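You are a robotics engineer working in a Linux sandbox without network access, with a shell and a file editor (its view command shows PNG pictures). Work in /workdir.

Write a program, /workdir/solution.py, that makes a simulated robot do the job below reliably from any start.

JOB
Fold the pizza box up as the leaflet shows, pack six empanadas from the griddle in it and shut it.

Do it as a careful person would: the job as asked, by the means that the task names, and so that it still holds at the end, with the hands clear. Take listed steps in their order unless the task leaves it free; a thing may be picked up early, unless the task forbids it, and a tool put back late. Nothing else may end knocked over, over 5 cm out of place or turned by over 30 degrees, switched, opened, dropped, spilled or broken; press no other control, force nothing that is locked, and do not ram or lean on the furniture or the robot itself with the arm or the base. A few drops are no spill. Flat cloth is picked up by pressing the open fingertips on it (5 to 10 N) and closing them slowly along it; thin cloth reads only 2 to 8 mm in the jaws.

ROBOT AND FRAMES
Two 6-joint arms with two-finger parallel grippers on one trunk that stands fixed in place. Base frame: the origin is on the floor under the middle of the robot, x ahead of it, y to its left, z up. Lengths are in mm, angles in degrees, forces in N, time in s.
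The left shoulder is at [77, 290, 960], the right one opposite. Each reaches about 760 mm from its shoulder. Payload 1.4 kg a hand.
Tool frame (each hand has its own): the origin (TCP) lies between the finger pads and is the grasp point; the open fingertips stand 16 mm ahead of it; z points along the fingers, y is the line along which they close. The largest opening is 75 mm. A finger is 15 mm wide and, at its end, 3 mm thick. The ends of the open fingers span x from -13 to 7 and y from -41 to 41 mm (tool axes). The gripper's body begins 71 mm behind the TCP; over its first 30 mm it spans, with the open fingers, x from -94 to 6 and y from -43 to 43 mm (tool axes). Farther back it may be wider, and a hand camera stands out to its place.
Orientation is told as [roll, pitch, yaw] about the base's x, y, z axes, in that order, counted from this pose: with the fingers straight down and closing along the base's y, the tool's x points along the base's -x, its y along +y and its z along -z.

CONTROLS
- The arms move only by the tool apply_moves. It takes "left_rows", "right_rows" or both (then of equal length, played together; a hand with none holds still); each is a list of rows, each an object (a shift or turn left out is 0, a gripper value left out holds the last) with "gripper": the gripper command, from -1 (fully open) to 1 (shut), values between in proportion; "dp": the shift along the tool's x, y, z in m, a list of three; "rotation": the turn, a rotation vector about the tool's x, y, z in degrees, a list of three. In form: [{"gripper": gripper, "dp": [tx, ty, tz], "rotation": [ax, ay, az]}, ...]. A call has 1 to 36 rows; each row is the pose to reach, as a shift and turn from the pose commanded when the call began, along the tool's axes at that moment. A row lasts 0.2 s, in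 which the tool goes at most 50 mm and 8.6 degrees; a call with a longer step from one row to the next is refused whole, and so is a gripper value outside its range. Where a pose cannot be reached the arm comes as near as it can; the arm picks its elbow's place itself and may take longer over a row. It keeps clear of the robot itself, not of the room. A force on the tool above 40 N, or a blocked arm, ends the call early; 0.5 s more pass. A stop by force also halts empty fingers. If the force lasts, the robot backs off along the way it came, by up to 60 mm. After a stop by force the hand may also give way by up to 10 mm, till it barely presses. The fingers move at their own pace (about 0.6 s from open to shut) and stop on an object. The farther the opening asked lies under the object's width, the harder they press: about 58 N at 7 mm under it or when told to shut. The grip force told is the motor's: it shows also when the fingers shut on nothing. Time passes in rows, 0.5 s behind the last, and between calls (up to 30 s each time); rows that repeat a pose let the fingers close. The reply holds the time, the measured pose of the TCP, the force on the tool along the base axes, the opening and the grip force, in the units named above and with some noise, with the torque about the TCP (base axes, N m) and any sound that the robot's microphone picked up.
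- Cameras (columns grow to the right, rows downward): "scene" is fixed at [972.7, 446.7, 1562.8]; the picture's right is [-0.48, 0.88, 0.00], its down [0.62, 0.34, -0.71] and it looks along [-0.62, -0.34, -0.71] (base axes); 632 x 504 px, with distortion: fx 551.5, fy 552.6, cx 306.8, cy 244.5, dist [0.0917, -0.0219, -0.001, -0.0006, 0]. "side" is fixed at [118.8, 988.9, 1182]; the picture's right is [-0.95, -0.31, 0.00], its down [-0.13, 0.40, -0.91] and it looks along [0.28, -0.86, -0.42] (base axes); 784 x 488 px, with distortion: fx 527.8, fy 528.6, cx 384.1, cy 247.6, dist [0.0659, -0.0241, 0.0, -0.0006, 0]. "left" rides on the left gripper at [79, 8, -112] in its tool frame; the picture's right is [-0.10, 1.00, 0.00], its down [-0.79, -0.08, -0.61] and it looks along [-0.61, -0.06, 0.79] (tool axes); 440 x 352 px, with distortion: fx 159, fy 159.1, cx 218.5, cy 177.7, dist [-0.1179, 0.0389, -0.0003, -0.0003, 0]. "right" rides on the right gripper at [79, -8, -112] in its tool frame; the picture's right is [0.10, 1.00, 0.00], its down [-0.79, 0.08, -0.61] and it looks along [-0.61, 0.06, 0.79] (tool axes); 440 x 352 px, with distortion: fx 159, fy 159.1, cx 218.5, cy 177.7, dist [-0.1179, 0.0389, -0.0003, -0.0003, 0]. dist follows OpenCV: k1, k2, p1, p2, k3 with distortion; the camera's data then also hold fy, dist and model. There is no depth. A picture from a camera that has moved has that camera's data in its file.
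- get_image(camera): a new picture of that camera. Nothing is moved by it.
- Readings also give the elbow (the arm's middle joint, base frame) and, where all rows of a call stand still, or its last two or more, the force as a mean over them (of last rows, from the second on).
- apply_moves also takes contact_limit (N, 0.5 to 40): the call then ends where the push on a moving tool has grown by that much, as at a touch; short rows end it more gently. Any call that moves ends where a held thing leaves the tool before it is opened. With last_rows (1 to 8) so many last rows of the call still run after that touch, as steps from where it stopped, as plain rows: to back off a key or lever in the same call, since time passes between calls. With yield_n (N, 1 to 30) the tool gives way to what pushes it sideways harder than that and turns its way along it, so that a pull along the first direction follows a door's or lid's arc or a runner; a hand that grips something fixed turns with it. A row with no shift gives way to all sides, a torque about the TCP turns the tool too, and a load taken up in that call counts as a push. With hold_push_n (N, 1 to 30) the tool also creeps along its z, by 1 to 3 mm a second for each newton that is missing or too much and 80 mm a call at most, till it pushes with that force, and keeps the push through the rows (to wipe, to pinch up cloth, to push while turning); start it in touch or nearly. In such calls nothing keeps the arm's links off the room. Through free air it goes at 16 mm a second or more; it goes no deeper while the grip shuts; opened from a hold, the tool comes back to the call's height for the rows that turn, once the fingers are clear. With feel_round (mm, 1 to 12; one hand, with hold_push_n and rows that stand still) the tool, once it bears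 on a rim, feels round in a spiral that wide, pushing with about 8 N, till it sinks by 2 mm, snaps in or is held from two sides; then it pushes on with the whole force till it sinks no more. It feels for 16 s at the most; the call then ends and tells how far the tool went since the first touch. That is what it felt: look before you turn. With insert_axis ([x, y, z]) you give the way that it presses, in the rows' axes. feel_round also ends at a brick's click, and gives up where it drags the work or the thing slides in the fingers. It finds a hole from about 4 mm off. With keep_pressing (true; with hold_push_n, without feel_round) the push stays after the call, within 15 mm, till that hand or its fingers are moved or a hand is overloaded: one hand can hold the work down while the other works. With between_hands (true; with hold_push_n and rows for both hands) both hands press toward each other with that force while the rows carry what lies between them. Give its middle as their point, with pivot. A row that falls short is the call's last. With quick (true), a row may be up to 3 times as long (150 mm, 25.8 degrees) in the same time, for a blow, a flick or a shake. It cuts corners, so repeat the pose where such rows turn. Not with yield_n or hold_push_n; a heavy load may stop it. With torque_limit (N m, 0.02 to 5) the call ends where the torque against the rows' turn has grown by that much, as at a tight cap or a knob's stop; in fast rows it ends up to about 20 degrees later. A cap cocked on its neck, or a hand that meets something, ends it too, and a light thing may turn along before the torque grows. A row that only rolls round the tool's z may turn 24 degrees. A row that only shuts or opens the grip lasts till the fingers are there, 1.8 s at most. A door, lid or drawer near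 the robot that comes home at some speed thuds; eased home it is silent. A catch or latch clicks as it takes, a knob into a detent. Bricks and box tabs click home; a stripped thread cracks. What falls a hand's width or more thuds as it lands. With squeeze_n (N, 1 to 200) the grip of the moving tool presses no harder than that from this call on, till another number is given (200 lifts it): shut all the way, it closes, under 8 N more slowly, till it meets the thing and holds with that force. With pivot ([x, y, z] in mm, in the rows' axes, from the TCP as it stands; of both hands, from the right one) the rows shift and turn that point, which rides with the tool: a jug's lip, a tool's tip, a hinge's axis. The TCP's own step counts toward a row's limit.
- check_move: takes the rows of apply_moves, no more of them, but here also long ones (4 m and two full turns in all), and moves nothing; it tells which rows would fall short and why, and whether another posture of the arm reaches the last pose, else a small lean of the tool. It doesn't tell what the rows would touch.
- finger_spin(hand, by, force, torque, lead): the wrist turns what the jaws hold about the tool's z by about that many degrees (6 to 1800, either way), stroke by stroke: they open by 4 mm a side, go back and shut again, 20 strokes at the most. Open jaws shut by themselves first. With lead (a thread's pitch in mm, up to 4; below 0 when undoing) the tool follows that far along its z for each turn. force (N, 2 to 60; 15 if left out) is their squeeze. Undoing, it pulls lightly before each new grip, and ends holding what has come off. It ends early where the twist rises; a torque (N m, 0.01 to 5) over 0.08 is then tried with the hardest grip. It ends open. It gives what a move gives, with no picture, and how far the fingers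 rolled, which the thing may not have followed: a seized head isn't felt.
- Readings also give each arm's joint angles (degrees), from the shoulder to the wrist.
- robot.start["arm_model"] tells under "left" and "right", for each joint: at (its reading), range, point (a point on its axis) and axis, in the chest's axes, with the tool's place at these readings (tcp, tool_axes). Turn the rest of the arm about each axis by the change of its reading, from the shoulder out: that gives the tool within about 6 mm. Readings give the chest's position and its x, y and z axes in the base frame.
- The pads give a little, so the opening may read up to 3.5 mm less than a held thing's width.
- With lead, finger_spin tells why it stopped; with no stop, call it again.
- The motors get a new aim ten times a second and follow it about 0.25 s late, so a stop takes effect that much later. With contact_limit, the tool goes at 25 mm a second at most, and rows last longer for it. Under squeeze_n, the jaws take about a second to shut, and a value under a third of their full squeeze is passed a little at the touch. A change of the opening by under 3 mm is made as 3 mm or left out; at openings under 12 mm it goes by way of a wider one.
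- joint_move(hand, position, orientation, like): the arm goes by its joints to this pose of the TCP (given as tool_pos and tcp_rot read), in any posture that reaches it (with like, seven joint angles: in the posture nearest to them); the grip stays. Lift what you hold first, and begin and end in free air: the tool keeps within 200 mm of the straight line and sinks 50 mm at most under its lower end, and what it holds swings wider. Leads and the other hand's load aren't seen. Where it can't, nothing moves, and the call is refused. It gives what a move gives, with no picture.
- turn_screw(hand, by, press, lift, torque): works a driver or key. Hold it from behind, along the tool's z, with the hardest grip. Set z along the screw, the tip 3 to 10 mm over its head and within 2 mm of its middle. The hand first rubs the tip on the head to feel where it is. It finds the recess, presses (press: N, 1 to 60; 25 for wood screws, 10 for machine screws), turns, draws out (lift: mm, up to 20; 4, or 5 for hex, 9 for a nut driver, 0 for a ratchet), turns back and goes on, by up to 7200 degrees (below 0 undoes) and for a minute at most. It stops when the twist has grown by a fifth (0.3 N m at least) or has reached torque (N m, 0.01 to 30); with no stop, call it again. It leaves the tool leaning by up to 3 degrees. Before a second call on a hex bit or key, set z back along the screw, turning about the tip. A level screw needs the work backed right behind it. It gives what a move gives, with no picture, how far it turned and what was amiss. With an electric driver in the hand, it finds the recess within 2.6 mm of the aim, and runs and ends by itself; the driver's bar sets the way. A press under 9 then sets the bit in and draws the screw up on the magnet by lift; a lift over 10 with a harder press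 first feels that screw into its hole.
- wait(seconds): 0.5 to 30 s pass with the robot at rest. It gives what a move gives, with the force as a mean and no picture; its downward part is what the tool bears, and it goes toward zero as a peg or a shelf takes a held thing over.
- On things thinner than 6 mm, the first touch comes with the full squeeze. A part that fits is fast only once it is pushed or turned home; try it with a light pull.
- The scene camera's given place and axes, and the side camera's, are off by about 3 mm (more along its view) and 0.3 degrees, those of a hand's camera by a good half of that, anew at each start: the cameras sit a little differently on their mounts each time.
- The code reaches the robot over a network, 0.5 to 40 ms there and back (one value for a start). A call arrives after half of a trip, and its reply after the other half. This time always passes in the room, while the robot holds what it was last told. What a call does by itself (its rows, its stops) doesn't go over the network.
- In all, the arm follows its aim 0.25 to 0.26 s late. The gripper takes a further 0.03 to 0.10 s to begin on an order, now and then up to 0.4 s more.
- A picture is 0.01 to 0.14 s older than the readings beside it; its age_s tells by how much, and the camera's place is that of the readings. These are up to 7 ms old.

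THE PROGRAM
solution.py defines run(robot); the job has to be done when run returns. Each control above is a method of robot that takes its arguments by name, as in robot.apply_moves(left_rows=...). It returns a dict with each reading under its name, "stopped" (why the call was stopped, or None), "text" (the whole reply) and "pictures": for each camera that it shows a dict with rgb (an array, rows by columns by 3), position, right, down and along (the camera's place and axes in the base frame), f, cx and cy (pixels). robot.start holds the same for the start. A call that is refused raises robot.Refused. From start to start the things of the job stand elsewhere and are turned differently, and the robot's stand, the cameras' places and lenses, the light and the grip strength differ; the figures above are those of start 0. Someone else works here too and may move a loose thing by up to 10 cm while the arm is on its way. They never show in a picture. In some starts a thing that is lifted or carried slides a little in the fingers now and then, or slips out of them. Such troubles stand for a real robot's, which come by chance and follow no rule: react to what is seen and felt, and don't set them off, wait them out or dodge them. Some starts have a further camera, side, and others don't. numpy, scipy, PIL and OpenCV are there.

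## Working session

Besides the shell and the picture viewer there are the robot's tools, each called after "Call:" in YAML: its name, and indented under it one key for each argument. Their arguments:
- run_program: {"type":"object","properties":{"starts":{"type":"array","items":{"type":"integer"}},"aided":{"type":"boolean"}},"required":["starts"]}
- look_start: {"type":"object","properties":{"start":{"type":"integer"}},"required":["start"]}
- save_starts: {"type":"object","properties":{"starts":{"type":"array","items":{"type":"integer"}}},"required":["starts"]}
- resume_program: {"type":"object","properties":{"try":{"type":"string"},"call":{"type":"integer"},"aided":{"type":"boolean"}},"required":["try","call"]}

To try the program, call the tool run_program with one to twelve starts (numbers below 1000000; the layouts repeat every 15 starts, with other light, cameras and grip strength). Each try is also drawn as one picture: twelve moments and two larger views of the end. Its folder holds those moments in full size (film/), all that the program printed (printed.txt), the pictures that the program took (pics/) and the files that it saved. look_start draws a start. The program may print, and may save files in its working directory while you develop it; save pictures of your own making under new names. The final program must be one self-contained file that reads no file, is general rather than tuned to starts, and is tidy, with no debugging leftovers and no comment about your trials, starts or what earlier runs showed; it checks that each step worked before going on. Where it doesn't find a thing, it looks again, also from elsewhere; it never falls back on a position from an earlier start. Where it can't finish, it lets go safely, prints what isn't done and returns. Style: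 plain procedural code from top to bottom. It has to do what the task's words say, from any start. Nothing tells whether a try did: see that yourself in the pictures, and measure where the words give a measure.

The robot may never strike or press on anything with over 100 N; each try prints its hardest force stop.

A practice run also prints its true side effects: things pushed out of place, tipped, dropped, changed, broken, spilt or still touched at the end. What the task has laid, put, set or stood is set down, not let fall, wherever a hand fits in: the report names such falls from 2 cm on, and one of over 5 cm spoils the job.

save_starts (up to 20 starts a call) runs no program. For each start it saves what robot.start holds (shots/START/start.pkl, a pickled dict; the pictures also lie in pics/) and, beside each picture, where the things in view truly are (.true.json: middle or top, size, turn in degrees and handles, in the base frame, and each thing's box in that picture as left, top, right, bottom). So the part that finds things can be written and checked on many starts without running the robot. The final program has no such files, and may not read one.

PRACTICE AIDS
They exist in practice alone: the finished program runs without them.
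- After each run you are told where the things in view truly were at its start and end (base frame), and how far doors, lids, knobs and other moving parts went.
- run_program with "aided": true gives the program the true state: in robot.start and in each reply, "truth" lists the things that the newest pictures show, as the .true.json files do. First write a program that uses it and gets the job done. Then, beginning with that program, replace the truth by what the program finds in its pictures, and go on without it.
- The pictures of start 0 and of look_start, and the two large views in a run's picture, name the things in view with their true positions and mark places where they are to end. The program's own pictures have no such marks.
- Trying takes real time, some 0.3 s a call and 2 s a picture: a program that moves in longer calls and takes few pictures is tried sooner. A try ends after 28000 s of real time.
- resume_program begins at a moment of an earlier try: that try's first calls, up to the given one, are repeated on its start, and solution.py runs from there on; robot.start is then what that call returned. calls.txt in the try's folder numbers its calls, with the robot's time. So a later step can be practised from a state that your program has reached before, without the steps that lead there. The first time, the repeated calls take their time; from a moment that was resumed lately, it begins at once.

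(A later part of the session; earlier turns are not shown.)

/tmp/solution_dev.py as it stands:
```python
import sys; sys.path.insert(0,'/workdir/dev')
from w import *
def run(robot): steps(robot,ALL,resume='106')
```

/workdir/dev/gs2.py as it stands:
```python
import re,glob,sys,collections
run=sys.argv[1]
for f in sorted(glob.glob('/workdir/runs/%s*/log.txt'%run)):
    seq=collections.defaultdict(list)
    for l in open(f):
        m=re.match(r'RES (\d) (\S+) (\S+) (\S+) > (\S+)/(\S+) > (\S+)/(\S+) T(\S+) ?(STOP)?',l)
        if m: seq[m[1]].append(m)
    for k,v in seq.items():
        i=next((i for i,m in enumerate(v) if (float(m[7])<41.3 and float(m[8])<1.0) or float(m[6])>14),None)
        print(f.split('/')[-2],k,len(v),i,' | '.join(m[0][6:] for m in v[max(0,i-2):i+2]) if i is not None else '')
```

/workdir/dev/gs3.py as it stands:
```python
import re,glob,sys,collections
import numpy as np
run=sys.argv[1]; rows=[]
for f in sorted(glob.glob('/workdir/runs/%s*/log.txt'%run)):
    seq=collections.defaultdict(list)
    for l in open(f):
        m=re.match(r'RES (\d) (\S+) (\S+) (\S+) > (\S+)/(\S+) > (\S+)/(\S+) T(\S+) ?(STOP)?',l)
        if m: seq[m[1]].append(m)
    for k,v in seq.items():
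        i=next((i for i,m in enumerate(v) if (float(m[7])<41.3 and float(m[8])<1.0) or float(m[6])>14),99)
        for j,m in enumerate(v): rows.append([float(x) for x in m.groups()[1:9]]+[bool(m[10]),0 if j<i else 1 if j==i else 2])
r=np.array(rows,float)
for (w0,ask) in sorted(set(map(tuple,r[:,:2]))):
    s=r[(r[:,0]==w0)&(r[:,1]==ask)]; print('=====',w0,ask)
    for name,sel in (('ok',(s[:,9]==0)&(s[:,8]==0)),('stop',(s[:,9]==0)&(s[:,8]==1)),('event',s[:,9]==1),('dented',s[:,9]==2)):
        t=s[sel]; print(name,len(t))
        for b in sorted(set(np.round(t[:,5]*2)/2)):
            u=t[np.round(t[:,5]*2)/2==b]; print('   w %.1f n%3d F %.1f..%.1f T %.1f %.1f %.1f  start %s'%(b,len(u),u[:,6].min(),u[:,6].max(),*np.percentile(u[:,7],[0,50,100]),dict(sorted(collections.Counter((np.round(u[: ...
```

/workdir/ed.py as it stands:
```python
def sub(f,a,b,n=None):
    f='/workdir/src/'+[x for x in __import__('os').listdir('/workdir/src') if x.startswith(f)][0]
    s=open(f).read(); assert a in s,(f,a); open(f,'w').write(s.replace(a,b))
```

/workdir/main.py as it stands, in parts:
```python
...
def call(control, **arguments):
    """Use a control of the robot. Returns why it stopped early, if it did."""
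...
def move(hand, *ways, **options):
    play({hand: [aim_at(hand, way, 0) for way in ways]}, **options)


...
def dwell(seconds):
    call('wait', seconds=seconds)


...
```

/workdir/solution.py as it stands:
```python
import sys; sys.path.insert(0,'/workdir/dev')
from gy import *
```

Call:
run_program:
  starts: [5,8,2]
  aided: true

```text
start 5: the program ran to its end; ended at 1360 s after 1266 calls; force stops 0; side effects: wj empanada4 broken; wj empanada5 broken; wj empanada6 broken; picture: runs/116_start5/film.png
truly, at the start (base frame, mm): pizza box middle [398.0, 165.0, 741.0], turned -4.0 degrees; empanada middle [352.0, -120.0, 757.0], turned 154.0 degrees; pizza box inside top [398.0, 167.0, 743.0], turned -4.0 degrees; empanada middle [507.0, -276.0, 757.0], turned 160.0 degrees; empanada middle [446.0, -163.0, 757.0], turned 162.0 degrees; empanada middle [539.0, -205.0, 757.0], turned 151.0 degrees; empanada middle [413.0, -234.0, 757.0], turned 153.0 degrees; empanada middle [320.0, -191.0, 757.0], turned 161.0 degrees; pizza box left front ear middle [261.0, 48.0, 741.0], turned to -0.0 degrees (shut 90.0, open 0.0); pizza box front wall middle [388.0, 38.0, 741.0], turned to -0.0 degrees (shut 90.0, open 0.0); pizza box left side middle [271.0, 175.0, 741.0], turned to 0.0 degrees (shut 90.0, open 0.0); pizza box wall top middle [385.0, 9.0, 741.0], turned to -0.0 degrees (shut 90.0, open 0.0); pizza box inner wall middle [383.0, -19.0, 741.0], turned to -0.0 degrees (shut 90.0, open 0.0); griddle middle [430.0, -197.0, 745.0], turned 66.0 degrees; pizza box right front ear middle [514.0, 28.0, 741.0], turned to -0.0 degrees (shut 90.0, open 0.0); pizza box left back ear middle [281.0, 301.0, 741.0], turned to 0.0 degrees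 (shut 90.0, open 0.0)
truly, at the end (base frame, mm): pizza box middle [398.0, 165.0, 741.0], turned -4.0 degrees; empanada middle [353.0, -121.0, 757.0], turned 153.0 degrees; pizza box inside top [398.0, 167.0, 743.0], turned -4.0 degrees; empanada middle [510.0, -275.0, 757.0], turned 159.0 degrees; empanada middle [447.0, -163.0, 757.0], turned 162.0 degrees; empanada middle [542.0, -204.0, 757.0], turned 153.0 degrees; empanada middle [411.0, -238.0, 757.0], turned 154.0 degrees; empanada middle [319.0, -197.0, 757.0], turned 160.0 degrees; griddle middle [430.0, -200.0, 745.0], turned 65.0 degrees; pizza box left lid wing middle [300.0, 426.0, 741.0], turned to 0.0 degrees (shut 90.0, open 0.0); pizza box right front ear middle [514.0, 28.0, 741.0], turned to -0.0 degrees (shut 90.0, open 0.0); pizza box inner wall middle [383.0, -19.0, 741.0], turned to -0.0 degrees (shut 90.0, open 0.0); pizza box left back ear middle [281.0, 301.0, 741.0], turned to 0.0 degrees (shut 90.0, open 0.0); pizza box lid middle [417.0, 413.0, 741.0], turned to 0.0 degrees (shut 90.0, open 0.0); pizza box wall top middle [385.0, 9.0, 741.0], turned to -0.0 degrees (shut 90.0, open 0.0); pizza box lid flap middle [426.0, 531.0, 741.0], turned to 0.0 degrees (shut 90.0, open 0.0)
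truly, parts that move: pizza box left front ear turns from 90 (shut) to 0 (open) degrees: -0 at the start, -0 to -0 on the way, -0 at the end; pizza box front wall turns from 90 (shut) to 0 (open) degrees: -0 at the start, -0 to -0 on the way, -0 at the end; pizza box left side turns from 90 (shut) to 0 (open) degrees: 0 at the start, 0 to 0 on the way, 0 at the end; pizza box wall top turns from 90 (shut) to 0 (open) degrees: -0 at the start, -0 to -0 on the way, -0 at the end; pizza box inner wall turns from 90 (shut) to 0 (open) degrees: -0 at the start, -0 to -0 on the way, -0 at the end; pizza box right front ear turns from 90 (shut) to 0 (open) degrees: -0 at the start, -0 to -0 on the way, -0 at the end; pizza box left back ear turns from 90 (shut) to 0 (open) degrees: 0 at the start, 0 to 0 on the way, 0 at the end; pizza box right side turns from 90 (shut) to 0 (open) degrees: 0 at the start, 0 to 0 on the way, 0 at the end

start 8: the program ran to its end; ended at 1619 s after 1524 calls; force stops 0; side effects: wj empanada1 broken; wj empanada3 broken; wj empanada4 broken; wj empanada5 broken; picture: runs/116_start8/film.png
truly, at the start (base frame, mm): pizza box middle [334.0, 128.0, 741.0], turned 19.0 degrees; empanada middle [449.0, -220.0, 757.0], turned 8.0 degrees; pizza box inside top [334.0, 129.0, 743.0], turned 19.0 degrees; empanada middle [550.0, -139.0, 757.0], turned 7.0 degrees; empanada middle [552.0, -217.0, 757.0], turned 0.0 degrees; empanada middle [344.0, -145.0, 757.0], turned 6.0 degrees; empanada middle [447.0, -142.0, 757.0], turned -1.0 degrees; empanada middle [346.0, -223.0, 757.0], turned -3.0 degrees; pizza box front wall middle [375.0, 7.0, 741.0], turned to -0.0 degrees (shut 90.0, open 0.0); pizza box left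 side middle [214.0, 87.0, 741.0], turned to 0.0 degrees (shut 90.0, open 0.0); pizza box wall top middle [384.0, -20.0, 741.0], turned to -0.0 degrees (shut 90.0, open 0.0); pizza box left front ear middle [255.0, -34.0, 741.0], turned to -0.0 degrees (shut 90.0, open 0.0); pizza box inner wall middle [393.0, -47.0, 741.0], turned to 0.0 degrees (shut 90.0, open 0.0); pizza box right side middle [455.0, 168.0, 741.0], turned to 0.0 degrees (shut 90.0, open 0.0); pizza box right front ear middle [495.0, 48.0, 741.0], turned to -0.0 degrees (shut 90.0, open 0.0); pizza box back wall middle [293.0, 248.0, 741.0], turned to -0.0 degrees (shut 90.0, open 0.0)
truly, at the end (base frame, mm): pizza box middle [334.0, 128.0, 742.0], turned 19.0 degrees; empanada middle [451.0, -224.0, 757.0], turned 8.0 degrees; pizza box inside top [334.0, 130.0, 743.0], turned 19.0 degrees; empanada middle [553.0, -145.0, 757.0], turned 6.0 degrees; empanada middle [557.0, -224.0, 757.0], turned -1.0 degrees; empanada middle [347.0, -151.0, 757.0], turned 8.0 degrees; empanada middle [449.0, -147.0, 757.0], turned 0.0 degrees; empanada middle [349.0, -222.0, 757.0], turned -5.0 degrees; griddle middle [451.0, -189.0, 745.0], turned -90.0 degrees; pizza box lid flap middle [217.0, 476.0, 742.0], turned to 0.0 degrees (shut 90.0, open 0.0); pizza box lid middle [254.0, 364.0, 741.0], turned to 0.0 degrees (shut 90.0, open 0.0); pizza box right lid wing middle [364.0, 405.0, 742.0], turned to 0.0 degrees (shut 90.0, open 0.0); pizza box inner wall middle [393.0, -47.0, 741.0], turned to 0.0 degrees (shut 90.0, open 0.0); pizza box wall top middle [384.0, -20.0, 741.0], turned to 0.0 degrees (shut 90.0, open 0.0); pizza box left lid wing middle [142.0, 330.0, 741.0], turned to 0.0 degrees (shut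 90.0, open 0.0); pizza box right front ear middle [495.0, 48.0, 742.0], turned to -0.0 degrees (shut 90.0, open 0.0)
truly, parts that move: pizza box front wall turns from 90 (shut) to 0 (open) degrees: -0 at the start, -0 to -0 on the way, -0 at the end; pizza box left side turns from 90 (shut) to 0 (open) degrees: 0 at the start, 0 to 0 on the way, 0 at the end; pizza box wall top turns from 90 (shut) to 0 (open) degrees: -0 at the start, -0 to -0 on the way, 0 at the end; pizza box left front ear turns from 90 (shut) to 0 (open) degrees: -0 at the start, -0 to -0 on the way, -0 at the end; pizza box inner wall turns from 90 (shut) to 0 (open) degrees: 0 at the start, 0 to 0 on the way, 0 at the end; pizza box right side turns from 90 (shut) to 0 (open) degrees: 0 at the start, 0 to 0 on the way, 0 at the end; pizza box right front ear turns from 90 (shut) to 0 (open) degrees: -0 at the start, -0 to -0 on the way, -0 at the end; pizza box back wall turns from 90 (shut) to 0 (open) degrees: -0 at the start, -0 to -0 on the way, -0 at the end

start 2: the program ran to its end; ended at 2138 s after 2040 calls; force stops 0; side effects: none; picture: runs/116_start2/film.png
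truly, at the start (base frame, mm): pizza box middle [396.0, 88.0, 741.0], turned 26.0 degrees; empanada middle [447.0, -205.0, 757.0], turned 10.0 degrees; pizza box inside top [395.0, 90.0, 743.0], turned 26.0 degrees; empanada middle [454.0, -283.0, 757.0], turned 3.0 degrees; empanada middle [242.0, -224.0, 757.0], turned 9.0 degrees; empanada middle [345.0, -214.0, 757.0], turned 2.0 degrees; empanada middle [351.0, -292.0, 757.0], turned 11.0 degrees; empanada middle [249.0, -301.0, 757.0], turned 0.0 degrees; pizza box left side middle [282.0, 31.0, 741.0], turned to 0.0 degrees (shut 90.0, open 0.0); griddle middle [348.0, -255.0, 745.0], turned -85.0 degrees; pizza box left front ear middle [339.0, -83.0, 741.0], turned to -0.0 degrees (shut 90.0, open 0.0); pizza box left back ear middle [226.0, 145.0, 741.0], turned to 0.0 degrees (shut 90.0, open 0.0); pizza box front wall middle [453.0, -26.0, 741.0], turned to -0.0 degrees (shut 90.0, open 0.0); pizza box wall top middle [465.0, -52.0, 741.0], turned to -0.0 degrees (shut 90.0, open 0.0); pizza box back wall middle [339.0, 202.0, 741.0], turned to -0.0 degrees (shut 90.0, open 0.0); pizza box inner wall middle [478.0, -77.0, 741.0], turned to 0.0 degrees (shut 90.0, open 0.0)
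truly, at the end (base frame, mm): pizza box middle [396.0, 88.0, 741.0], turned 26.0 degrees; empanada middle [440.0, -210.0, 757.0], turned 13.0 degrees; pizza box inside top [395.0, 90.0, 743.0], turned 26.0 degrees; empanada middle [451.0, -288.0, 757.0], turned 5.0 degrees; empanada middle [238.0, -236.0, 757.0], turned 13.0 degrees; empanada middle [340.0, -227.0, 757.0], turned 6.0 degrees; empanada middle [351.0, -298.0, 757.0], turned 10.0 degrees; empanada middle [248.0, -297.0, 757.0], turned 2.0 degrees; griddle middle [344.0, -266.0, 745.0], turned -82.0 degrees; pizza box lid flap middle [232.0, 417.0, 741.0], turned to 0.0 degrees (shut 90.0, open 0.0); pizza box inner wall middle [478.0, -77.0, 741.0], turned to 0.0 degrees (shut 90.0, open 0.0); pizza box left front ear middle [339.0, -83.0, 741.0], turned to -0.0 degrees (shut 90.0, open 0.0); pizza box wall top middle [465.0, -52.0, 741.0], turned to -0.0 degrees (shut 90.0, open 0.0); pizza box lid middle [285.0, 311.0, 741.0], turned to 0.0 degrees (shut 90.0, open 0.0); pizza box right lid wing middle [388.0, 367.0, 741.0], turned to 0.0 degrees (shut 90.0, open 0.0); pizza box front wall middle [453.0, -26.0, 741.0], turned to -0.0 degrees (shut 90.0, open 0.0)
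truly, parts that move: pizza box left side turns from 90 (shut) to 0 (open) degrees: 0 at the start, 0 to 0 on the way, 0 at the end; pizza box left front ear turns from 90 (shut) to 0 (open) degrees: -0 at the start, -0 to -0 on the way, -0 at the end; pizza box left back ear turns from 90 (shut) to 0 (open) degrees: 0 at the start, 0 to 0 on the way, 0 at the end; pizza box front wall turns from 90 (shut) to 0 (open) degrees: -0 at the start, -0 to -0 on the way, -0 at the end; pizza box wall top turns from 90 (shut) to 0 (open) degrees: -0 at the start, -0 to -0 on the way, -0 at the end; pizza box back wall turns from 90 (shut) to 0 (open) degrees: -0 at the start, -0 to -0 on the way, -0 at the end; pizza box inner wall turns from 90 (shut) to 0 (open) degrees: 0 at the start, 0 to 0 on the way, 0 at the end; pizza box right side turns from 90 (shut) to 0 (open) degrees: 0 at the start, 0 to 0 on the way, 0 at the end
```

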